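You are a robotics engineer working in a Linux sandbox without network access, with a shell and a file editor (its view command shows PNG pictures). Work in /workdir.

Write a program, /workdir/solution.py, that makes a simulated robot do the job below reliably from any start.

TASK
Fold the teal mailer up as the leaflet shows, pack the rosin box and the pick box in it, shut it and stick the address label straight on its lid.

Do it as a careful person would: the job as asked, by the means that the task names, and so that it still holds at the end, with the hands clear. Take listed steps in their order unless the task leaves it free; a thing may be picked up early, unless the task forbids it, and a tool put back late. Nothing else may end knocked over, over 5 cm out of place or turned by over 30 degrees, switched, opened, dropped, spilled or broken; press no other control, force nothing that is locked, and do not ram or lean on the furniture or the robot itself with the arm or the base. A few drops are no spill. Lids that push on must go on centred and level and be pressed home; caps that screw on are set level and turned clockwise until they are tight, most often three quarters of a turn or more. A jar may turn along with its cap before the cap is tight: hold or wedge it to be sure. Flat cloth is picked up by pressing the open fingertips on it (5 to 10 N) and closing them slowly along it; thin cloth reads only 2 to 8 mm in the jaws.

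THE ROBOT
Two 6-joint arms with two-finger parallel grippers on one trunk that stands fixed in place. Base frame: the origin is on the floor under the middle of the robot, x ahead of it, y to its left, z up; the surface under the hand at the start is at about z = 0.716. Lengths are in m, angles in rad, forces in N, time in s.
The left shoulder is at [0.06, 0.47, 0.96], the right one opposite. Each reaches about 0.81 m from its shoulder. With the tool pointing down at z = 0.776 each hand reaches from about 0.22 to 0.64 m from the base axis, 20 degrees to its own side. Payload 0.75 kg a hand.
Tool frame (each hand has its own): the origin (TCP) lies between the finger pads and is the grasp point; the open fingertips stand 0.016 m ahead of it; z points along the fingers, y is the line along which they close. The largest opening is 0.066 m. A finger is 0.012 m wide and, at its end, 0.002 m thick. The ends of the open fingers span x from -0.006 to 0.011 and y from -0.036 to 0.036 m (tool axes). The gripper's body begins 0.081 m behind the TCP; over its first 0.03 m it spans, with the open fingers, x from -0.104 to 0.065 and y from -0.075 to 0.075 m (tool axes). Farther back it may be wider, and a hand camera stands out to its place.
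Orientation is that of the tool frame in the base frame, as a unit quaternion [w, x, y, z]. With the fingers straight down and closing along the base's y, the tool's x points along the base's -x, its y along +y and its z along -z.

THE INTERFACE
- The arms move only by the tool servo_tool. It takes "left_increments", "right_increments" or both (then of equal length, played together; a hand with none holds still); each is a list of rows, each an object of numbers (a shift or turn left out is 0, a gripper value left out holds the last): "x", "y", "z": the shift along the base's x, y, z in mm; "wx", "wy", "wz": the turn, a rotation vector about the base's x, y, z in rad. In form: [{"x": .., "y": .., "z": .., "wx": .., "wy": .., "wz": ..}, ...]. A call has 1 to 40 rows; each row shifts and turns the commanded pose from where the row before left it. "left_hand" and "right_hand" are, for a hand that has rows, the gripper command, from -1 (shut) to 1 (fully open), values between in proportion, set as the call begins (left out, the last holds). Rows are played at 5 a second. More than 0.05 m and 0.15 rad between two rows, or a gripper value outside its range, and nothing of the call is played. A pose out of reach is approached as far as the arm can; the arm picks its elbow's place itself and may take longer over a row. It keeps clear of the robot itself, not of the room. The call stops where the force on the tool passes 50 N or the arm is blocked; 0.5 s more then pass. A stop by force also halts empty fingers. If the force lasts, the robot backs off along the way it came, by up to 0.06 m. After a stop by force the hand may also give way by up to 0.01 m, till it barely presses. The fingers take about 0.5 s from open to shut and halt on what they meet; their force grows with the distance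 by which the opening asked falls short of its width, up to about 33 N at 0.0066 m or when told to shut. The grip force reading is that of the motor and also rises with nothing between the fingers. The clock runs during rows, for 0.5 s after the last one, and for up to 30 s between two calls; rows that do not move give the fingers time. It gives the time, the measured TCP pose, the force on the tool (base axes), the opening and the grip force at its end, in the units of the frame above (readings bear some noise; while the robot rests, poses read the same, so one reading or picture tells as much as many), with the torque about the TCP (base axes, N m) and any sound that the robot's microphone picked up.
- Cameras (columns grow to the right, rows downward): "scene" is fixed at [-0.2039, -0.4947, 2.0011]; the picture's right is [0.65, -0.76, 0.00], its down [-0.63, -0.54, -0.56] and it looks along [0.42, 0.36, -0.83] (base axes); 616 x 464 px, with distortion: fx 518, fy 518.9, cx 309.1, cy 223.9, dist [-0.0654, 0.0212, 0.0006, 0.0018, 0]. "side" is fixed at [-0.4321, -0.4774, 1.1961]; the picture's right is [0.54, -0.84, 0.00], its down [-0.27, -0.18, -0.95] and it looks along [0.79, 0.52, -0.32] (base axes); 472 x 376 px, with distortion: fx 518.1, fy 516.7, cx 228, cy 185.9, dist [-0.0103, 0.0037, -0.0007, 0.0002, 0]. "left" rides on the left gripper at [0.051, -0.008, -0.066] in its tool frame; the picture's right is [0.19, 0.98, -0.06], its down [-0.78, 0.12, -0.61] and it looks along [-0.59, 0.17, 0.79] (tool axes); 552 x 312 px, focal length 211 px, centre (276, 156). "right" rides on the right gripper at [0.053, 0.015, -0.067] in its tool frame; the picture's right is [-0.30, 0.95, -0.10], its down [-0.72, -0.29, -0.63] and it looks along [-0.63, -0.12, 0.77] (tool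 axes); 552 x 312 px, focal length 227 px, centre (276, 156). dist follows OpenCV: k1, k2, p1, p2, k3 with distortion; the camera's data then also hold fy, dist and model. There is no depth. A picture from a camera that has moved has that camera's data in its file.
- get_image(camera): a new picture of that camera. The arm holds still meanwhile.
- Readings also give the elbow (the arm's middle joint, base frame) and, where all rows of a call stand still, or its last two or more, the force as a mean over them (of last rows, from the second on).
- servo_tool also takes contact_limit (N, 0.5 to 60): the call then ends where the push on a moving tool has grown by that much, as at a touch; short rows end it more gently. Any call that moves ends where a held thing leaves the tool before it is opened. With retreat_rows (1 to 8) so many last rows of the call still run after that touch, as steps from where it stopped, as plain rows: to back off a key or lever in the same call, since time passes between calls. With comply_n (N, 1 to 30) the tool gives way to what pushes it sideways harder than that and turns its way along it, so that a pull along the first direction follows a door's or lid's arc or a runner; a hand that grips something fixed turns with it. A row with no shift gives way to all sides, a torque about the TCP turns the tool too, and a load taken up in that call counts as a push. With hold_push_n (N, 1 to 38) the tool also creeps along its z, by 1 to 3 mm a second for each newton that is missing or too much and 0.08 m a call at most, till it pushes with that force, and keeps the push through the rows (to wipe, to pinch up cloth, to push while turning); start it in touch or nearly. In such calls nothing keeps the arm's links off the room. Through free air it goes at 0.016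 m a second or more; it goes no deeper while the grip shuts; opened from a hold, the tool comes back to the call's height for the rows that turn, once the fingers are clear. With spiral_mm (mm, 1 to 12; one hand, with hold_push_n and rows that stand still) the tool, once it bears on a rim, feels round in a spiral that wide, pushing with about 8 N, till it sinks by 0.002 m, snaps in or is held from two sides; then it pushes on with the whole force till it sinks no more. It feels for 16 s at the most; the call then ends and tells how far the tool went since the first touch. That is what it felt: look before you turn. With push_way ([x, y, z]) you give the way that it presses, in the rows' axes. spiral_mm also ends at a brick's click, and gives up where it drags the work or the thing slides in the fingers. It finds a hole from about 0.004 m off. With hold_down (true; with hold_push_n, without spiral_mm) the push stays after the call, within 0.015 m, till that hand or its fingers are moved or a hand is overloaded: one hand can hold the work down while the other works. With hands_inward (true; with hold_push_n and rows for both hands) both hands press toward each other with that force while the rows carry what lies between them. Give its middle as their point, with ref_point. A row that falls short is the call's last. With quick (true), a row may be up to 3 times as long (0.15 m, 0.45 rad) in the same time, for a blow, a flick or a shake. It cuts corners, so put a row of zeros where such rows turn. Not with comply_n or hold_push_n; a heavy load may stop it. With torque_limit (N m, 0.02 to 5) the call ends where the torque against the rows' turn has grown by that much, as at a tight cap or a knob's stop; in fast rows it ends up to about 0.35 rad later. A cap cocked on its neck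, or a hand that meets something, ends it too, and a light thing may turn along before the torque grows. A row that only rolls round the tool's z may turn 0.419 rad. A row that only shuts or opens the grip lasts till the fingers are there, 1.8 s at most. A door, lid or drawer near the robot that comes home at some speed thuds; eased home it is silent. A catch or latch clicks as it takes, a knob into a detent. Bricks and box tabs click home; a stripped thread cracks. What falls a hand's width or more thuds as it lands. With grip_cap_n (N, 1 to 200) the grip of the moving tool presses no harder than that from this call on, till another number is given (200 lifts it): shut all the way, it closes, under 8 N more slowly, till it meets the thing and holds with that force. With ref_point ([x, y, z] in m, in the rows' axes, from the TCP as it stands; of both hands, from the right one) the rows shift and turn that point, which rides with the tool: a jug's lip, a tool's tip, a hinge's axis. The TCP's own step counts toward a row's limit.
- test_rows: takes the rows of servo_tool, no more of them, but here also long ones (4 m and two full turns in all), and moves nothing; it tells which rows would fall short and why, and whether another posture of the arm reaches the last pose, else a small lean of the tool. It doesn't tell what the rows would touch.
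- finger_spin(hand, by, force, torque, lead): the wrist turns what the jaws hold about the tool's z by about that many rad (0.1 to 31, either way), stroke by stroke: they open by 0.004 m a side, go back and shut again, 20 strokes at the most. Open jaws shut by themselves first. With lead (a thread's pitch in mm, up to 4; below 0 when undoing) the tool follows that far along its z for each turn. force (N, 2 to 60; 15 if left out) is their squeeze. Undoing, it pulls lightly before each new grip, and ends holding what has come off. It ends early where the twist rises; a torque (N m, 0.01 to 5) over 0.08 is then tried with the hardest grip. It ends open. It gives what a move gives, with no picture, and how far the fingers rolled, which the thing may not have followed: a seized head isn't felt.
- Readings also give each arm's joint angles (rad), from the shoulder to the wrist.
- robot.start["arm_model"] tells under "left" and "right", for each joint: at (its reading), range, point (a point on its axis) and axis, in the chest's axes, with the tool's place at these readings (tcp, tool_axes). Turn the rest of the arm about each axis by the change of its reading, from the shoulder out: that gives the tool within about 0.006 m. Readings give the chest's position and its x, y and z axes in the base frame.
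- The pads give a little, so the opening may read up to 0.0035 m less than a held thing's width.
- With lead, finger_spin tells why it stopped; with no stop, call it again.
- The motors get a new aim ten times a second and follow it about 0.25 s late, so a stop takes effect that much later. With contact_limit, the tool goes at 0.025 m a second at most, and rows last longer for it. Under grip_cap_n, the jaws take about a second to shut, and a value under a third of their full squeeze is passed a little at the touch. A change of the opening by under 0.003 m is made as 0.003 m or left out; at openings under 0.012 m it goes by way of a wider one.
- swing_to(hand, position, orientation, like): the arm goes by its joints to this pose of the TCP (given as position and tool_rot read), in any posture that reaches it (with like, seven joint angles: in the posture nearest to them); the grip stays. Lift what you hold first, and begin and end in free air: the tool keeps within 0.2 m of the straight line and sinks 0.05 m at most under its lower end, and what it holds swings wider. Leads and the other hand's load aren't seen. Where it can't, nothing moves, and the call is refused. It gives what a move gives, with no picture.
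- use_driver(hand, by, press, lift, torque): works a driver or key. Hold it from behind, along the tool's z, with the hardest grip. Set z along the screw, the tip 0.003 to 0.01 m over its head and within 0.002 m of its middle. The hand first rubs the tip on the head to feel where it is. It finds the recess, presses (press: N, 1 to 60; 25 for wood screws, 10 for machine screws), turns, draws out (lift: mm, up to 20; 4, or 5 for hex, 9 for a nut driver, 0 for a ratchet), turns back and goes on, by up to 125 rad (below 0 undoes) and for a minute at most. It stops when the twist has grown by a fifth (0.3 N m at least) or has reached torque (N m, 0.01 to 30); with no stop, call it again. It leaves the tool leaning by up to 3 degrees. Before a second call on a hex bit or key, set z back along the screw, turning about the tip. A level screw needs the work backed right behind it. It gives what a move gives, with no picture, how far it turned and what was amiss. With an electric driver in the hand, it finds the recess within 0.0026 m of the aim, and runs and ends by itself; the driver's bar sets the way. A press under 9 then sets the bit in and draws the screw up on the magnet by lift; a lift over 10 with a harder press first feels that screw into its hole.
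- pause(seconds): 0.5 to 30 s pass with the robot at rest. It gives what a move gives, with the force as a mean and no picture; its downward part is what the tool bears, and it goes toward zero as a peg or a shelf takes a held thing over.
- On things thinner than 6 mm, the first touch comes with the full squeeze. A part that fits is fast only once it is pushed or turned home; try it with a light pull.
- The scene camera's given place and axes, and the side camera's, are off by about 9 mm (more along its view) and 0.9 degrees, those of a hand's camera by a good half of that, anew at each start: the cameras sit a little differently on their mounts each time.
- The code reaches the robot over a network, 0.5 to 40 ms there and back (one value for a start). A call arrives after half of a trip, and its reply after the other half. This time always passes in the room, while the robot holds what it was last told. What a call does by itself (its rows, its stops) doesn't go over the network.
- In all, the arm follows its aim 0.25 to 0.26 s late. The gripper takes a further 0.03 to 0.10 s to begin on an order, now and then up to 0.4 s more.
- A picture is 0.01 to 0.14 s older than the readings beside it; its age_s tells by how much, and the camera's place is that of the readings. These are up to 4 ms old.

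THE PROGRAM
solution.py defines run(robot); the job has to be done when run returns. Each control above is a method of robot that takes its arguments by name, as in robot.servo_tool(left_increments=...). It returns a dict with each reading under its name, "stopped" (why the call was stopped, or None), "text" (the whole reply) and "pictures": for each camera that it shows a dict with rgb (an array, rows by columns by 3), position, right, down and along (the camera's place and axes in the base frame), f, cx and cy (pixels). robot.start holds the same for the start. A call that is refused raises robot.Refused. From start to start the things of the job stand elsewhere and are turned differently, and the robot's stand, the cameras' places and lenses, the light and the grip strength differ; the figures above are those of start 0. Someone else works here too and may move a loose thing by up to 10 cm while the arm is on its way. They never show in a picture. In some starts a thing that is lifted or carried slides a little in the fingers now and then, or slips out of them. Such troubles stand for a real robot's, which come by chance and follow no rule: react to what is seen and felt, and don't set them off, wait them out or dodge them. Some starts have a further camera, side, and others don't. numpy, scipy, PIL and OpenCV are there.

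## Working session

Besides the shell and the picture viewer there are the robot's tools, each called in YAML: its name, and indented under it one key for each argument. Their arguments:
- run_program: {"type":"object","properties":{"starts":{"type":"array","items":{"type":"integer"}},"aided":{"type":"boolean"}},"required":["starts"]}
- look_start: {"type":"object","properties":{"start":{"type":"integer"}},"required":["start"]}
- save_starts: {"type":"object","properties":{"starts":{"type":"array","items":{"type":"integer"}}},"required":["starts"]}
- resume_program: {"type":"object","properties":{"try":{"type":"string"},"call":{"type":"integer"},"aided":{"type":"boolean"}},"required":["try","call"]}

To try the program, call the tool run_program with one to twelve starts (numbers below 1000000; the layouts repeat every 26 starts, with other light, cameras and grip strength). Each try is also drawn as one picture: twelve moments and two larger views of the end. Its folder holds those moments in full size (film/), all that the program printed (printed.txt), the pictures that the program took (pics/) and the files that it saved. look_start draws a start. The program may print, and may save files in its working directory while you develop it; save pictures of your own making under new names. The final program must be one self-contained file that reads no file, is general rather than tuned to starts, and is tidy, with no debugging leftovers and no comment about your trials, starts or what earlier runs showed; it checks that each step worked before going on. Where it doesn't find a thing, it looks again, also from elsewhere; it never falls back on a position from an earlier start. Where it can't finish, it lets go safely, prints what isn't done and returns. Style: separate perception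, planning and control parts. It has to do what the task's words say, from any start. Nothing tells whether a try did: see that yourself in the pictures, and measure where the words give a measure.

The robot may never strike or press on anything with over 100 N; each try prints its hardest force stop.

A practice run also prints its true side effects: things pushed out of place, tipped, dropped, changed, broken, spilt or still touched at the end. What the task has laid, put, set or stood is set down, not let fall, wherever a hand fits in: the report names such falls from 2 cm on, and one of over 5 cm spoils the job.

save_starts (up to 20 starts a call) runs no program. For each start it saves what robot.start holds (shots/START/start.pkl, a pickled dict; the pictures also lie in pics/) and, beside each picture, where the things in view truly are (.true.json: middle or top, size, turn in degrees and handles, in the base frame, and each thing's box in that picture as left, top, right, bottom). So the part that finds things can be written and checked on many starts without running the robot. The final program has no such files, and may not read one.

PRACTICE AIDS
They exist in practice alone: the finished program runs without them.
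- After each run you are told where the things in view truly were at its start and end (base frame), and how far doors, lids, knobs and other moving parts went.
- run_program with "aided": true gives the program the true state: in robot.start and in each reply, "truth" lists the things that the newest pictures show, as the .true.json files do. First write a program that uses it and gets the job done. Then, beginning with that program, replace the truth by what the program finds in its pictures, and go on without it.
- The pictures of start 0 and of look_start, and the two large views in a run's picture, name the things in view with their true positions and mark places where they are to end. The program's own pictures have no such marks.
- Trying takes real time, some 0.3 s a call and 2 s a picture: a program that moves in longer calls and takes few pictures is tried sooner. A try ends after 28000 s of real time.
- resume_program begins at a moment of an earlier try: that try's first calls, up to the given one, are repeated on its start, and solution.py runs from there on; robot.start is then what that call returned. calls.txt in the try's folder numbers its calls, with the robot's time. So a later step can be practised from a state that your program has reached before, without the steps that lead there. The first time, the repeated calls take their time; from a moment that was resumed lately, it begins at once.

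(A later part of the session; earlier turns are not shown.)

```bash
cd /workdir && sed -n 330,624p src/f_skills.py
```

```text
        self.go(hand, rolled(56), rolled(56), rolled(56).but(x=100), rolled(56).moved(x=110, y=-30), opening=36)
        self.expect({hand + " wing": -8})
        self.expect({"lid": 0}, 4)
        self.let_go(hand)

    def fold_wing(self, hand):
        self.hold(OTHER[hand])
        self.aim(hand)
        _, y, z = panel_poses(Pose(), self.world.creases)["lid"]([0, 172 * MM, 0]) / MM
        track = ((42, 0), (37, 23), (27, 37), (13, 43), (-3, 41), (-17, 33), (-24, 20))
        path = [Place(82 + x, y - ahead, z, out=72, aside=-24) for x, ahead in track]
        start = path[0].but(y=y + 22, aside=0)
        self.fly(hand, start.moved(x=70, y=-50, z=20), start.moved(x=40), start, opening=0)
        self.go(hand, path[0].but(aside=0))
        self.go(hand, path[1], opening=48)
        self.go(hand, *path[2:], speed=0.04)
        pinch = path[-1].but(y=y - 4, aside=0)
        self.go(hand, pinch, pinch, pinch, opening=9)
        self.wait(1)
        self.go(hand, *path[:2:-1], path[2], path[2].moved(x=50), opening=48)
        self.expect({"lid": 0}, 4)
        self.let_go(hand)

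    def shut_lid(self, hand):
        """Bring the lid down with one fingertip on it and the other bending the tuck flap under."""
        def touching(lid, tuck):
            crease = np.array([54.0, 0]) + polar(63, self.angle("back")) + polar(104.7, 90 + lid)
            return (crease - polar(42, 90 + lid) + polar(1.5, lid),
                    crease + polar(37, 90 + lid + tuck) + polar(1.5, lid + tuck))

        def wedge(lid, tuck, opening):
            on_lid, on_tuck = touching(lid, tuck)
            lean = np.arctan2(*(on_lid - on_tuck)[::-1]) / DEG
            down, back = polar(np.interp(tuck, (55, 95), (1, 5)), lid) + polar(np.interp(lid, (0, 35), (0, 2.5)), lid - 90)
            return Place(0, *on_tuck, out=np.interp(lid, (0, 45), (28, 10)), fore=max(lean, -12), aside=-opening / 2,
                         press=down, forward=-back)

        def pressing(lid, fore, opening, press=4):
            return Place(0, *touching(lid, 0)[0], out=10, fore=fore, aside=opening / 2, press=press)

        lid, tuck = self.angle("back") + self.angle("lid") - 90, self.angle("tuck")
        self.hold(OTHER[hand], HOLD_RIM)
        self.aim(hand)
        if lid < 63:
            low = max(40, lid)
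            self.fly(hand, wedge(lid, tuck, 54).moved(x=120, y=-40, z=40), opening=54)
            self.settle(hand, wedge(lid, tuck, 54).moved(z=35), wedge(lid, tuck, 54).moved(z=8))
            self.go(hand, *[wedge(*angles, 54) for angles in np.linspace((lid, tuck), (low, 100), 8)], speed=0.04)
            self.go(hand, wedge(max(low, 48), 115, 46), opening=46)
            for angle in (55, 62, 69):
                self.go(hand, wedge(max(low, angle), 115, 46), speed=0.04)
            self.go(hand, pressing(71, 16, 54), opening=54)
        else:
            self.fly(hand, pressing(lid, -2, 54, 0).moved(z=40), opening=54)
        self.go(hand, pressing(75, -2, 60), opening=60)
        self.go(hand, *[pressing(angle, -2, 60) for angle in (80, 85, 90)], pressing(90, -2, 60, 16), speed=0.04)
        self.wait(5)
        self.go(hand, pressing(90, -2, 60, 0), pressing(85, -2, 60, 0), speed=0.02)
        self.go(hand, pressing(90, -2, 60, 0).moved(z=70))
        self.let_go(hand, HOLD_RIM)
        self.expect({"left wing": 92, "right wing": 92}, 2)


class Handling(Folding):
    """Moves whole things: the mailer, the boxes and the label."""

    def __init__(self, world, arms):
        super().__init__(world, arms)
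        self.carried = {}   # for a hand that holds a box: where it took it, and the box's width in mm

    def perform(self, step, hand):
        getattr(self, step.skill)(hand, *filter(None, (step.box, step.grip)))

    def drag_tracks(self, hand, ahead):
        """Ways for a hand to press on flat card or, if its side is up, to straddle the corner that trails; and its opening."""
        if self.stands(hand):
            corners = ([Place(95, -5, z, out=out, twist=33, aside=30, inward=2) for z, out in ((22, 45), (34, 33))] if ahead > 0 else
                       [Place(82, 31, z, out=out, swing=-25, inward=2) for z, out in ((44, 64), (54, 58))])
            return [[corner.moved(x=70, y=-10 * ahead, z=60), corner.moved(x=10, y=-10 * ahead), corner] for corner in corners], 60
        spots, entry = [(145, -18, -90)] + [(195, -25, twist) for twist in (-90, 90, 130, -130)], {"x": 210}
        if self.angle(hand + " outer") + self.angle(hand + " inner") > 15:
            spots = [(80, -20, -90)]
        elif self.angle("back") < 10:
            spots, entry = [(x, y, twist) for x, y in ((135, 0), (135, 35), (190, 0), (190, 35), (112, 85), (100, 165))
                            for twist in (90, 130, -90)], {}
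        spots = [Place(x, y, 1.5, twist=twist, fore=fore) for fore in (0, 15) for x, y, twist in spots]
        return [[spot.but(z=130, **entry), spot.but(z=85), spot.but(z=12), spot.but(press=6)] for spot in spots], 0

    def drag(self, goal, lean=5):
        """Slide the mailer over the table with both hands."""
        stations, tracks, paths, pushes = way_between(self.world.mailer, goal), {}, {}, {}
        for hand in HANDS:
            options, opening = self.drag_tracks(hand, 1 if stations[0].inverse()(goal.p)[1] > -3 * MM else -1)
            _, (*tracks[hand], spot) = roomiest(self.room, [(hand, track) for track in options], opening, stations)
            upright = [station * spot.pose(hand) for station in stations]
            way = unit(upright[-1].p - upright[0].p)
            paths[hand] = [pose.nudged(np.r_[0, 0, 0, cross(EZ, way) * lean * DEG]) for pose in upright[:1] * 2 + upright]
            pull = 0.3 + 0.5 * spot.values["press"]
            bearing = [(spot.wrench(hand) @ station.R.T).ravel() for station in stations]
            pushes[hand] = [np.zeros(6), bearing[0], *(bearing + np.r_[pull * way, 0, 0, 0])]
            self.fly(hand, *tracks[hand], opening=opening)
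        self.arms.move(paths, speed=0.06, push=pushes)
        self.world.assume_mailer(goal, 6 * MM, 0.04)
        self.arms.move({hand: paths[hand][-1:] + self.poses(hand, track[::-1]) for hand, track in tracks.items()})

    def take_box(self, hand, name):
        """Grip a box and lift it a little."""
        things, width = self.bench.things, BOXES[name][0] / MM
        self.check(name in things, f"the {name} is not in sight")
        for height in (120, 45, 28):
            things[name] = plan_box_grip(self.room, name, things[name], [hand])[2]
            self.at(things[name]).fly(hand, BOX_GRIP.moved(z=height), opening=66)
            self.check(self.bench.trace_box(name, self.arms.look(hand)), f"the {name} is not where it was")
        near = self.at(things[name])
        near.settle(hand, BOX_GRIP.moved(z=23), within=2.5, opening=width + 18)
        near.go(hand, BOX_GRIP, speed=0.06)
        held = self.grip(hand, 0, grip_cap_n=12)
        self.check(abs(held - width) < 8, f"the fingers missed the {name}")
        self.carried[hand] = near.frame, held
        near.go(hand, BOX_GRIP.moved(z=BOX_LIFT), carrying=True)

    def put_box(self, hand, frame):
        """Set the held box down in the frame and draw the hand up."""
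        near, width = self.at(frame), self.carried[hand][1]
        self.check(abs(self.grip(hand, 0) - width) < 5, "a box slipped from the fingers")
        near.go(hand, BOX_GRIP.moved(z=8), BOX_GRIP.but(press=3), speed=0.06, carrying=True)
        self.grip(hand, width + 9, grip_cap_n=200)
        del self.carried[hand]
        near.go(hand, BOX_GRIP.moved(z=75))

    def move_box(self, hand, goal):
        """Carry the held box low over the table and set it down."""
        start = self.world.tip(hand) * BOX_GRIP.moved(z=BOX_LIFT).pose(hand).inverse()
        self.arms.move({hand: [frame * BOX_GRIP.moved(z=BOX_LIFT).pose(hand) for frame in way_between(start, goal)]}, carrying=True)
        self.put_box(hand, goal)
        self.at(goal).go(hand, BOX_GRIP.moved(z=120))

    def pack(self, hand, name):
        self.take_box(hand, name)
        self.fly(hand, BOX_GRIP.moved(x=215, z=BOX_LIFT + 5), carrying=True)
        self.aim(OTHER[hand])
        self.go(hand, BOX_GRIP.moved(x=150, y=-5, z=78), carrying=True)
        seat = self.world.mailer * BOX_SEATS[name]
        self.at(seat).settle(hand, BOX_GRIP.moved(z=76), within=2, carrying=True)
        self.put_box(hand, seat)
        self.grip(hand, 66)
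        self.see_packed(hand, name, seat)
        self.go(hand, BOX_GRIP.moved(x=170, y=-20, z=110))
        self.fly(hand, PARKED)

    def see_packed(self, hand, name, seat):
        self.bench.things[name] = seat
        self.check(self.bench.trace_box(name, self.arms.look(hand)) and self.bench.packed(name), f"the {name} is not in the mailer")

    def see_feeder(self, hand):
        self.check("feeder" in self.bench.things, "the label is not in sight")
        for _ in range(2):
            label, views = self.bench.things["feeder"] * LABEL_ON_FEEDER, []
            for place in (Place(-10, -10, 75, fore=-8, twist=90), Place(45, -5, 65, out=46, fore=-10, twist=90)):
                self.at(label).fly(hand, place, opening=66)
                views.append(self.arms.look(hand))
            if self.bench.trace_label(views):
                return self.bench.things["feeder"]
        raise Trouble("the label is not where it was")

    def nudge_feeder(self, hand):
        """Push the feeder a little away from the robot, by the near corner beside the label."""
        touch, feeder = Place(48, -74, 61, fore=-10, twist=90), self.bench.things["feeder"]
        arc = [feeder * Pose.about(-0.15 * SIDE[hand] * EX, EZ, SIDE[hand] * angle * DEG) for angle in range(0, 17, 4)]
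        self.at(feeder).fly(hand, touch.moved(z=60), opening=0)
        self.at(feeder).settle(hand, touch.moved(z=22))
        self.arms.move({hand: [frame * touch.pose(hand) for frame in arc]}, speed=0.04)
        self.bench.things["feeder"] = arc[-1]
        self.at(arc[-1]).go(hand, touch.moved(y=-10), touch.moved(y=-10, z=60))

    def find_label(self, hand):
        for _ in range(3):
            if plan_label_grip(self.room, self.see_feeder(hand))[0]:
                break
            self.nudge_feeder(hand)
        self.fly(hand, PARKED)

    def take_label(self, hand, grip):
        """Take the label's overhanging corner from the side and peel the label off its feeder."""
        near, (over, beside, _) = self.at(self.see_feeder(hand) * LABEL_ON_FEEDER), label_approach(grip)
        near.fly(hand, over, opening=20)
        near.settle(hand, beside)
        near.settle(hand, grip, within=2)
        self.grip(hand, 0)
        near.go(hand, *[grip.moved(y=y, z=z) for y, z in ((2, 15), (8, 35), (20, 60), (20, 90))], speed=0.04)

    def see_label(self, hand):
        """Where this hand's camera sees the label on the lid."""
        view = self.arms.look(hand)
        self.world.loosen_mailer(2 * MM, 0.015)
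        self.world.see_mailer(view)
        seat = self.world.mailer * LABEL_SEAT
        self.check(self.bench.shows_label(view, seat), "the label is not on the lid")
        pose, _, plain = trace_rectangle([view], seat, LABEL, 0.08)
        return pose if plain > 0.3 else seat

    def lay_label(self, hand, grip):
        """Lay the label straight on the lid; the other hand watches, and tacks it down before it is let go."""
        self.take_label(hand, grip)
        grip, helper = grip.but(z=3.5, out=64), OTHER[hand]
        self.expect({"back": 90, "lid": 91, "tuck": 89, "left wing": 92, "right wing": 92}, 0.5)
        self.survey(helper)
        seat = frame = self.world.mailer * LABEL_SEAT
        self.at(seat).fly(helper, LABEL_WATCH, opening=66)
        self.at(frame).fly(hand, grip.moved(x=-5, y=7, z=70), grip.moved(x=-5, y=7, z=45))
        self.at(frame).go(hand, grip.moved(x=-2, y=3, z=25), grip.moved(z=10), grip, speed=0.03)
        for _ in range(3):
            seen = self.see_label(helper)
            seat = self.world.mailer * LABEL_SEAT
            error = seen.twist_to(seat)
            if np.linalg.norm(error[:2]) < 3 * MM and abs(error[5]) < 1.5 * DEG:
                break
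            frame = seat * seen.inverse() * frame
            self.at(frame).go(hand, grip.moved(z=8), grip, speed=0.03)
        tack, loose = Place(15, 7, 0, out=25), grip.but(aside=-3)
        self.at(seat).go(helper, tack.moved(z=12), opening=40, free=True)
        self.at(seat).go(helper, tack, tack.but(press=10), speed=0.03)
        self.at(frame).go(hand, loose, opening=6)
        self.at(frame).go(hand, loose.moved(x=25, y=-10), speed=0.02)
        self.at(frame).go(hand, loose.moved(x=80, y=-20, z=50))
        self.fly(hand, PARKED, opening=66)
        self.at(seat).go(helper, tack, tack.moved(z=20))
        self.fly(helper, PARKED, opening=66)

    def press_label(self, hand):
        """Dab all over the label with both fingertips, working away from where it already sticks."""
        self.at(self.world.mailer * LABEL_SEAT).fly(hand, LABEL_WATCH, opening=66)
        label = self.at(self.see_label(hand))
        dabs = [Place(x, y, 0, out=10) for line, x in enumerate(np.linspace(24, -24, 5))
                for y in np.linspace(17, -17, 5) * (-1) ** line]
        label.go(hand, *[dab.but(z=z, press=0 if z else 7) for dab in dabs for z in (5, 4, 0, 0, 5, 5)], opening=42)
        label.go(hand, LABEL_WATCH, opening=66)
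        askew = wrap(self.see_label(hand).yaw - self.world.mailer.yaw)
        self.fly(hand, PARKED)
        self.check(abs(askew) < 5 * DEG, "the label sits askew")


class Rehearsal(Handling):
    """Goes through a step without the robot, to learn how much room it takes."""

    def __init__(self, world):
        super().__init__(copy.deepcopy(world), None)
        self.tracks = {hand: [(PARKED.pose(hand), FULL_OPENING)] for hand in HANDS}

    def sweep(self, step, hand):
        card = card_points(self.world.creases)
        self.perform(step, hand)
        self.expect(step.creases)
        return Sweep(self.tracks, card)

    def go(self, hand, *places, opening=None, **_):
        track, to_mailer = self.tracks[hand], self.world.mailer.inverse()
        track += [(to_mailer * pose, track[-1][1] if opening is None else opening * MM) for pose in self.poses(hand, places)]

    fly = settle = go

    def point(self, hand, place):
        return [place.values[axis] for axis in "xyz"]

    def grip(self, hand, opening, **_):
        return 60

    def force(self, hand):
        return HOLD_FORCE

    def clicks(self):
        return 0

    def take_box(self, hand, name):
        self.carried[hand] = None, 60

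    def see_label(self, hand):
        return self.world.mailer * LABEL_SEAT

    def skip(self, *_):
        pass

    wait = survey = check = see_packed = find_label = take_label = skip


def rehearse(world, steps):
    """For each of the steps in turn, its sweep for each hand that may do it."""
    sweeps = []
    for step in steps:
        tries = {hand: Rehearsal(world) for hand in step.hands}
        sweeps.append({hand: tries[hand].sweep(step, hand) for hand in step.hands})
        world = tries[step.hands[0]].world
    return sweeps
```

```bash
cd /workdir && cat src/e_planning.py src/d_control.py
```

```text
# ======================================================================================
# Planning
# ======================================================================================

SIDE = {"left": -1, "right": 1}
OTHER = {"left": "right", "right": "left"}


class Place:
    """A fingertip pose in the mailer's frame, written for the right hand (mm, degrees).

    The left hand takes the mirror image. Upright, the fingers close along y, with the camera
    outward; twist turns the camera toward the front; then the hand leans outward by out and
    toward the front by fore, and swings round toward the front by swing. The point lies aside of the fingers' middle along their closing
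    line: +33 is the far finger's tip when fully open. There the hand presses down, inward and
    toward the front with so many newtons.
    """

    def __init__(self, x, y, z, out=0.0, fore=0.0, twist=0.0, aside=0.0, swing=0.0, press=0.0, inward=0.0, forward=0.0):
        self.values = dict(x=x, y=y, z=z, out=out, fore=fore, twist=twist, aside=aside, swing=swing,
                           press=press, inward=inward, forward=forward)

    def but(self, **changes):
        return Place(**{**self.values, **changes})

    def moved(self, **changes):
        return self.but(**{key: self.values[key] + change for key, change in changes.items()})

    def pose(self, hand):
        x, y, z, out, fore, twist, aside, swing, *_ = self.values.values()
        turn = rotation(-EZ * swing * DEG) @ rotation(EX * fore * DEG) @ rotation(EY * out * DEG) @ rotation(-EZ * twist * DEG)
        mirror = np.array([SIDE[hand], 1, 1])
        camera, fingers = mirror * turn[:, 0], -mirror * turn[:, 2]
        return Pose(mirror * ([x, y, z] - aside * turn[:, 1]) * MM, np.c_[camera, cross(fingers, camera), fingers])

    def wrench(self, hand):
        """Force, and torque about the middle of the fingertips."""
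        force = -np.array([SIDE[hand] * self.values["inward"], self.values["forward"], self.values["press"]])
        return np.array([force, cross(self.but(aside=0).pose(hand).p - self.pose(hand).p, force)])


def polar(radius, degrees):
    return radius * np.array([np.cos(degrees * DEG), np.sin(degrees * DEG)])


class Sweep:
    """The room that hands and card take up during some work, in the frame of the thing worked on."""

    def __init__(self, tracks, card=(), cell=12 * MM):
        """tracks: for each hand, its fingertip poses with the opening at each; card: further points."""
        self.tools, points = {}, [np.reshape(card, (-1, 3))]
        for hand, track in tracks.items():
            self.tools[hand] = [pose * TIP.inverse() for pose, _ in track]
            for (before, _), (pose, opening) in zip(track[:1] + track, track):
                twist, hull = pose.twist_to(before), hand_hull(opening)
                steps = int(np.linalg.norm(twist[:3]) / 0.02 + np.linalg.norm(twist[3:]) / 0.2) + 1
                points += [pose.nudged(twist * step / steps)(hull) for step in range(steps)]
        points = np.vstack(points)
        points = points[points[:, 2].argsort()]
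        self.points = points[np.unique(np.round(points[:, :2] / cell), axis=0, return_index=True)[1]]

    @staticmethod
    def of(hand, places, opening):
        return Sweep({hand: [(place.pose(hand), opening * MM) for place in places]}, cell=4 * MM)


class Obstacle:
    """An upright block on the table; its front may lean back."""

    def __init__(self, pose, size, slant=0.0):
        self.to_own, self.size, self.slant = pose.inverse(), size, slant

    def distance(self, points):
        x, y, z = np.moveaxis(self.to_own(points), -1, 0)
        width, depth, height = self.size
        front = z * np.sin(self.slant) - (y + depth / 2) * np.cos(self.slant)
        gaps = np.array([np.abs(x) - width / 2, np.maximum(y - depth / 2, front), z - height])
        return np.linalg.norm(np.maximum(gaps, 0), axis=0) + np.minimum(gaps.max(axis=0), 0)


class Room:
    """Judges where work can be done."""

    def __init__(self, world, things):
        self.world = world
        shapes = {"stand": (STAND, STAND_SLANT), "feeder": (FEEDER,), **{name: (size,) for name, size in BOXES.items()}}
        self.obstacles = {name: Obstacle(pose, *shapes[name]) for name, pose in things.items() if name in shapes}
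        self.obstacles["robot's deck"] = Obstacle(Pose(), DECK)
        for hand, arm in world.arms.items():
            self.obstacles[f"{hand} arm's foot"] = Obstacle(Pose(arm.points[0] * EY), (2 * 0.156, 0.19, 0.905))
        if "feeder" in things:
            self.obstacles["label"] = Obstacle(things["feeder"] * LABEL_ON_FEEDER, (*LABEL, 0))
        if "wall" in things:
            self.obstacles["wall"] = Obstacle(things["wall"] * Pose(EY / 2), (3, 1, 1))

    def margins(self, sweep, frames, without=()):
        """With the sweep in each of the frames: the room to spare to each obstacle and to each arm's limits."""
        origins, turns = np.array([frame.p for frame in frames])[:, None], np.array([frame.R for frame in frames])
        points = origins + sweep.points @ turns.transpose(0, 2, 1)
        margins = {name: obstacle.distance(points).min(axis=1) for name, obstacle in self.obstacles.items() if name not in without}
        for hand, tools in sweep.tools.items():
            positions = origins + np.array([tool.p for tool in tools]) @ turns.transpose(0, 2, 1)
            margins[hand] = 0.1 * self.world.arms[hand].ease(positions, turns[:, None] @ [tool.R for tool in tools]).min(axis=1)
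        return margins

    def margin(self, sweep, frames, without=()):
        return np.min(list(self.margins(sweep, frames, without).values()), axis=0)


def way_between(start, goal):
    return [start.toward(goal, share) for share in np.linspace(0, 1, 7)]


def plan_stations(room, sweeps):
    """Where the mailer should lie for each of the coming steps (None: where it is), and which hand does it.

    sweeps: for each step, its sweep for each hand that may do it. Tight places are weighed against more sliding.
    """
    here = room.world.mailer
    stations = [here] + [Pose([x, y, here.p[2]]).turned(yaw * DEG) for x in np.arange(0.31, 0.42, 0.015)
                         for y in np.arange(-0.12, 0.125, 0.02) for yaw in range(-114, -65, 8)]
    spots = np.array([np.r_[station.p[:2], 0.25 * station.yaw] for station in stations])
    sliding = 1 + 5 * np.linalg.norm(spots - spots[:, None], axis=2) - np.eye(len(stations))
    awkward = 8 * np.sum((spots - [0.375, 0, -np.pi / 8]) ** 2, axis=1)
    cost, choices = 0, []
    for options in sweeps[::-1]:
        margins = np.array([room.margin(sweep, stations, BOXES) for sweep in options.values()])
        total = sliding + cost + awkward + (np.maximum(16 * MM - margins.max(axis=0), 0) / (9 * MM)) ** 2
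        cost = total.min(axis=1)
        choices.insert(0, (total.argmin(axis=1), np.array(list(options))[margins.argmax(axis=0)]))
    plan, at = [], 0
    for best_next, best_hand in choices:
        plan.append((None if best_next[at] == at else stations[best_next[at]], str(best_hand[best_next[at]])))
        at = best_next[at]
    return plan


def plan_slide(room, goal):
    """The stations by which the mailer slides to the goal clear of the other things."""
    here, card = room.world.mailer, Sweep({}, card_points(room.world.creases))
    if room.margin(card, way_between(here, goal)[1:], BOXES).min() > 8 * MM:
        return [goal]

    def worth(via):
        frames = way_between(here, via)[1:] + way_between(via, goal)
        return min(room.margin(card, frames, BOXES).min(), 12 * MM) - 0.03 * np.linalg.norm(via.p - (here.p + goal.p) / 2)

    shifts = np.linspace(-0.06, 0.06, 5)
    return [max((Pose((here.p + goal.p) / 2 + [x, y, 0], here.toward(goal, share).R)
                 for x in shifts for y in shifts for share in (0.5, 0.1, 0.9)), key=worth), goal]


def roomiest(room, options, opening, frames):
    """Of the options (hand, places), the first with room enough in all the frames, else the least tight."""
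    return max(options, key=lambda option: min(room.margin(Sweep.of(*option, opening), frames).min(), 10 * MM))


BOX_GRIP = Place(0, 0, 7, fore=10, twist=-90)
BOX_LIFT = 32


def plan_box_grip(room, name, pose, hands=HANDS):
    """The room to spare, the hand and the way round in which a box is best taken."""
    frames = [pose.turned(turn * DEG) for turn in ((0, 180, 90, 270) if BOXES[name][0] == BOXES[name][1] else (0, 180))]
    options = []
    for hand in hands:
        margins = room.margin(Sweep.of(hand, [BOX_GRIP, BOX_GRIP.moved(z=120)], BOXES[name][0] / MM + 18), frames, [name])
        options += [(min(margin, 20 * MM), hand, frame) for margin, frame in zip(margins, frames)]
    return max(options, key=lambda option: option[0])


def work_area(world, plan, sweeps):
    """Points low over the table that the mailer or a hand will pass."""
    here, card, points = world.mailer, Sweep({}, card_points(world.creases)).points, []
    for (station, hand), options in zip(plan, sweeps):
        if station:
            points += [frame(card) for frame in way_between(here, station)]
        here = station or here
        points.append(here(options[hand].points))
    points = np.vstack(points)
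    return cKDTree(points[points[:, 2] < world.table + 35 * MM, :2])


def plan_parking(room, bench, busy, name, hand, start):
    """The nearest spot of bare table outside the work area to which the hand can carry a box."""
    bare = (bench.bare > 0) | (np.linalg.norm(bench.chart.points - start.p, axis=2) < 0.06)
    spots = bench.chart.points[::4, ::4][cv2.blur(bare.astype(np.float32), (25, 25))[::4, ::4] > 0.97]
    spots = spots[(busy.query(spots[:, :2])[0] > 0.085) & (np.linalg.norm(spots - start.p, axis=1) < 0.45)]
    frames = [Pose(spot, start.R).turned(turn * DEG) for spot in spots for turn in (0, -40, 40, -80, 80)]
    if not frames:
        return None
    margins = room.margin(Sweep.of(hand, [BOX_GRIP, BOX_GRIP.moved(z=120)], 66), frames, [name])
    margins = np.minimum(margins, room.margin(Sweep({}, rectangle(BOXES[name], 0.015)), frames, [name]))
    costs = [np.linalg.norm(start.twist_to(frame) * [1, 1, 1, 0, 0, 0.1]) for frame in frames] - 30 * np.minimum(margins, 20 * MM)

    def carrying_room(frame):
        track = [(each * BOX_GRIP.moved(z=BOX_LIFT).pose(hand), FULL_OPENING) for each in way_between(start, frame)[1:]]
        return min(room.margin(Sweep({hand: track}), [Pose()], BOXES)[0], 8 * MM)

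    return max((frames[index] for index in costs.argsort()[:40]), key=carrying_room)


LABEL_GRIPS = [Place(18, -36, 0, out=out, twist=90, swing=swing) for out, swing in ((70, 18), (62, 9), (48, 3), (42, 18))]


def label_approach(grip):
    x, y = polar(28, -grip.values["swing"])
    return grip.moved(x=1.6 * x, y=1.6 * y, z=45), grip.moved(x=x, y=y, z=3), grip


def plan_label_grip(room, feeder, enough=20 * MM):
    """Whether a hand gets at the label past the robot's deck; that hand, and its flattest grip that does."""
    options = [(hand, grip) for grip in LABEL_GRIPS for hand in sorted(HANDS, key=lambda hand: SIDE[hand] * feeder.p[1])]
    margins = [room.margin(Sweep.of(hand, label_approach(grip), 20), [feeder * LABEL_ON_FEEDER], ("feeder", "label", *BOXES))[0]
               for hand, grip in options]
    return max(margins) > 0.8 * enough, *options[np.minimum(margins, enough).argmax()]


# ======================================================================================
# Control
# ======================================================================================

class Trouble(Exception):
    """A step cannot be done or did not work."""


def row(twist):
    return dict(zip(("x", "y", "z", "wx", "wy", "wz"), np.r_[twist[:3] / MM, twist[3:]].tolist()))


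class Servo:
    """Learns how far one soft arm rests from its command, so that commands can lead by that much.

    Its unknowns: the error of the command as booked here (6), and each joint's friction (6) and sag (6).
    """

    STIFFNESS = np.array([100, 265, 227, 78, 37, 10.0])

    def __init__(self, arm, q):
        self.arm = arm
        self.state = np.r_[np.zeros(6), 3, 19, 10, 5, 5, 6, 0, 3.7, 1.5, 16, 3, 0] * 1e-3
        self.cov = np.diag(np.square(np.r_[np.zeros(6), 2, 6, 4, 2, 2, 2, 0.1, 0.7, 1.5, 8, 8, 20] * 1e-3))
        self.way = np.zeros(6)
        self.rebook(q)

    def rebook(self, q):
        """Guess the robot's own command anew, after it has set it by itself."""
        self.command = self.arm.forward(q + self.lead(q, 0))
        self.state[:6] = 0
        self.cov[:6] = 0
        self.cov[:, :6] = 0
        self.cov[:6, :6] = np.diag([0.012] * 3 + [0.04] * 3) ** 2

    @staticmethod
    def loaded(weight):
        """The friction of the two big joints grows with the weight that they bear."""
        return np.r_[1, 0.4 + 0.6 * abs(weight[1]) / 7, 0.6 + 0.4 * abs(weight[2]) / 3, 1, 1, 1]

    def lead(self, q, way):
        weight = self.arm.gravity(q)
        return self.state[6:12] * self.loaded(weight) * way - self.state[12:] * weight

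    def bearable(self, q, push):
        """The share of a push that, with the joints' friction on top, stays under the robot's force stop."""
        friction = np.linalg.pinv(self.arm.jacobian(q).T, 1e-2) @ (self.STIFFNESS * (self.lead(q, self.way) - self.lead(q, 0)))
        return next((share for share in (1, 0.9, 0.8, 0.7) if np.linalg.norm((share * push + friction)[:3]) < 43), 0.6)

    def learn(self, q, settled):
        """Update from where the arm came to rest in free air; settled marks joints that kept one way."""
        aim = self.arm.inverse(self.command, q)
        if aim is None:
            return
        weight = self.arm.gravity(q)
        to_joints = np.linalg.pinv(self.arm.jacobian(aim), 1e-3)
        slopes = np.c_[-to_joints[:, :3], -to_joints[:, 3:] @ self.command.R,
                       np.diag(self.way * self.loaded(weight)), -np.diag(weight)]
        noise = np.where(settled, [0.002, 0.003, 0.004, 0.005, 0.005, 0.005], self.state[6:12] + 0.005)
        surprise = aim - q - slopes @ self.state
        self.cov += np.diag(np.square(np.r_[[0.1] * 3, [0.2] * 3, [0.15] * 6, 0, 0.03, 0.08, 0.5, 0.5, 1] * 1e-3))
        expected = slopes @ self.cov @ slopes.T
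        noise = noise ** 2 * np.maximum(1, surprise ** 2 / (np.diag(expected) + noise ** 2) / 3)
        gain = self.cov @ slopes.T @ np.linalg.inv(expected + np.diag(noise))
        self.state += gain @ surprise
        self.cov -= gain @ slopes @ self.cov
        self.command = self.command.nudged(np.r_[self.state[:3], self.command.R @ self.state[3:6]])
        self.state[:6] = 0


class Arms:
    """Moves the fingertips along paths given in the world's frame."""

    def __init__(self, robot, world):
        self.robot, self.world = robot, world
        self.reading = robot.start
        self.servos = {hand: Servo(world.arms[hand], world.joints[hand]) for hand in HANDS}
        self.push = {hand: np.zeros(6) for hand in HANDS}
        self.heard = ""

    def look(self, camera):
        view = View(camera, self.robot.get_image(camera=camera)["pictures"][camera])
        self.world.place(view)
        return view

    def _call(self, **arguments):
        self.reading = self.robot.servo_tool(**arguments)
        self.world.follow(self.reading)
        self.heard += self.reading["text"]
        return not self.reading["stopped"] and "out of reach" not in self.reading["text"]

    def force(self, hand):
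        return np.linalg.norm(self.reading[hand + "_contact_force"])

    def _take_over(self, moving, overloaded):
        """After a stop both commands are the measured poses: book that, and restore an idle hand's."""
        wanted = {hand: servo.command for hand, servo in self.servos.items()}
        for hand in HANDS if self.reading["stopped"] else moving:
            self.servos[hand].rebook(self.world.joints[hand])
        for hand, servo in self.servos.items():
            if hand not in moving and self.reading["stopped"]:
                owed = servo.command.twist_to(wanted[hand]) * (0.7 if hand == overloaded else 1)
                servo.command = servo.command.nudged(owed)
                if not self._call(**{hand + "_increments": [row(owed / 4)] * 4}):
                    self._take_over(HANDS, None)

    def joint_path(self, hand, tips, seed=None):
        """True joint angles for each fingertip pose, or None if one is out of reach."""
        arm, to_base, from_tip = self.world.arms[hand], self.world.base(hand).inverse(), TIP.inverse()
        path = [self.world.true_joints(hand) if seed is None else seed]
        for tip in tips:
            path.append(arm.inverse(to_base * tip * from_tip, path[-1]))
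            if path[-1] is None:
                return None
        return np.array(path) if arm.slack(np.array(path[1:])) > -0.02 else None

    def swing(self, hand, goal):
        """Poses along the straight line to the goal, turned as the joints would turn them."""
        arm, base, start = self.world.arms[hand], self.world.base(hand), self.world.tip(hand)
        first = self.world.true_joints(hand)
        last = arm.posture(base.inverse() * goal * TIP.inverse(), first)
        if last is None:
            raise Trouble(f"the {hand} hand cannot reach where it has to go")
        return [Pose(start.p + share * (goal.p - start.p), base.R @ arm.forward(first + share * (last - first)).R)
                for share in (0.25, 0.5, 0.75, 1)]

    def _rows(self, hand, tips, pushes):
        """Rows that lead the soft joints so that the fingertips follow the poses and give the pushes."""
        world, servo, arm = self.world, self.servos[hand], self.world.arms[hand]
        path = self.joint_path(hand, tips)
        if path is None:
            raise Trouble(f"the {hand} hand cannot reach where it has to go")
        rows, travel = [], world.travel[hand]
        for before, true, push in zip(path, path[1:], pushes):
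            to_joints = (arm.jacobian(true, (arm.forward(true) * TIP).p) / servo.STIFFNESS).T
            load, more_load = to_joints @ push, to_joints @ (push - self.push[hand])
            servo.way = np.clip(servo.way + (true - before + more_load) / 0.0015, -1, 1)
            travel = np.clip(travel + (true - before) / 0.0015, -1, 1)
            q = true - world.joint_error(hand, true, travel)
            aim = q + servo.lead(q, servo.way) + load * servo.bearable(q, push)
            command = arm.forward(np.clip(aim, *(arm.limits + [0.01, -0.01]).T))
            step = servo.command.twist_to(command)
            step /= max(1, np.linalg.norm(step[:3]) / 0.049, np.linalg.norm(step[3:]) / 0.148)
            servo.command, self.push[hand] = servo.command.nudged(step), push
            rows.append(row(step))
        last = np.diff(path[-6:], axis=0)
        return rows, np.all(last * servo.way > -1e-4, axis=0) & (np.abs(last.sum(axis=0)) > 0.006)

    def move(self, paths, speed=0.12, push=None, grip=None, free=False, carrying=False, **options):
        """Take each hand through its list of fingertip poses, the lists in step with each other.

        push: the force and torque that a hand is to exert (one for the path, or one for each pose);
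        grip: its opening; free: nothing is touched, so the servo may learn from the move;
        carrying: it matters if something slips from the fingers.
        """
        paths = {hand: [path] if isinstance(path, Pose) else list(path) for hand, path in paths.items()}
        count = max(map(len, paths.values()))
        corners, forces = {}, {}
        for hand, path in paths.items():
            corners[hand] = [self.world.tip(hand)] + path + path[-1:] * (count - len(path))
            wanted = np.broadcast_to((push or {}).get(hand, np.zeros(6)), (count, 6))
            forces[hand] = np.vstack([self.push[hand], wanted])
        tips, pushes = {hand: [] for hand in paths}, {hand: [] for hand in paths}
        for i in range(count):
            twists = {hand: corners[hand][i].twist_to(corners[hand][i + 1]) for hand in paths}
            steps = int(max(max(np.linalg.norm(t[:3]) / (0.2 * speed), np.linalg.norm(t[3:]) / 0.11)
                            for t in twists.values())) + 1
            shares = list(np.arange(1, steps + 1) / steps)
            if i == count - 1:
                shares[-1:] = [1 - 0.4 / steps, 1 - 0.1 / steps, 1]
            for hand in paths:
                tips[hand] += [corners[hand][i].nudged(twists[hand] * s) for s in shares]
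                pushes[hand] += [forces[hand][i] * (1 - s) + forces[hand][i + 1] * s for s in shares]
        options.update({hand + "_hand": float(np.clip(2 * width / FULL_OPENING - 1, -1, 1))
                        for hand, width in (grip or {}).items()})
        done, total = 0, len(next(iter(tips.values())))
        if any(self.joint_path(hand, tips[hand]) is None for hand in paths):
            raise Trouble("a hand cannot reach where it has to go")
        while done < total:
            plans = {hand: self._rows(hand, tips[hand][done:done + 40], pushes[hand][done:done + 40]) for hand in paths}
            if self._call(**{hand + "_increments": rows for hand, (rows, _) in plans.items()}, **options):
                done += 40
                continue
            stop = re.search(r"stopped in row (\d+) \((\w+) hand\)", self.reading["text"])
            harmless = stop and (stop[2] not in paths or "held thing left" in self.reading["text"] and not carrying)
            self._take_over(paths, stop and stop[2])
            if not harmless:
                raise Trouble("a move was cut short")
            done, free = done + int(stop[1]), False
        if free:
            for hand, (_, settled) in plans.items():
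                self.servos[hand].learn(self.world.joints[hand], settled)

    def reach(self, paths, within=1.5 * MM, **options):
        """A move through free air, corrected until the fingertips are where they should be."""
        self.move(paths, free=True, **options)
        goals = {hand: path[-1] for hand, path in paths.items()}
        for _ in range(3):
            off = {hand: [goal] for hand, goal in goals.items()
                   if np.linalg.norm(goal.p - self.world.tip(hand).p) > within}
            if off:
                self.move(off, speed=0.06, free=True)

    def grip(self, hand, width, **options):
        self._call(**{hand + "_increments": [{"x": 0.0}] * 3,
                      hand + "_hand": float(np.clip(2 * width / FULL_OPENING - 1, -1, 1))}, **options)
        return self.world.opening[hand]
```

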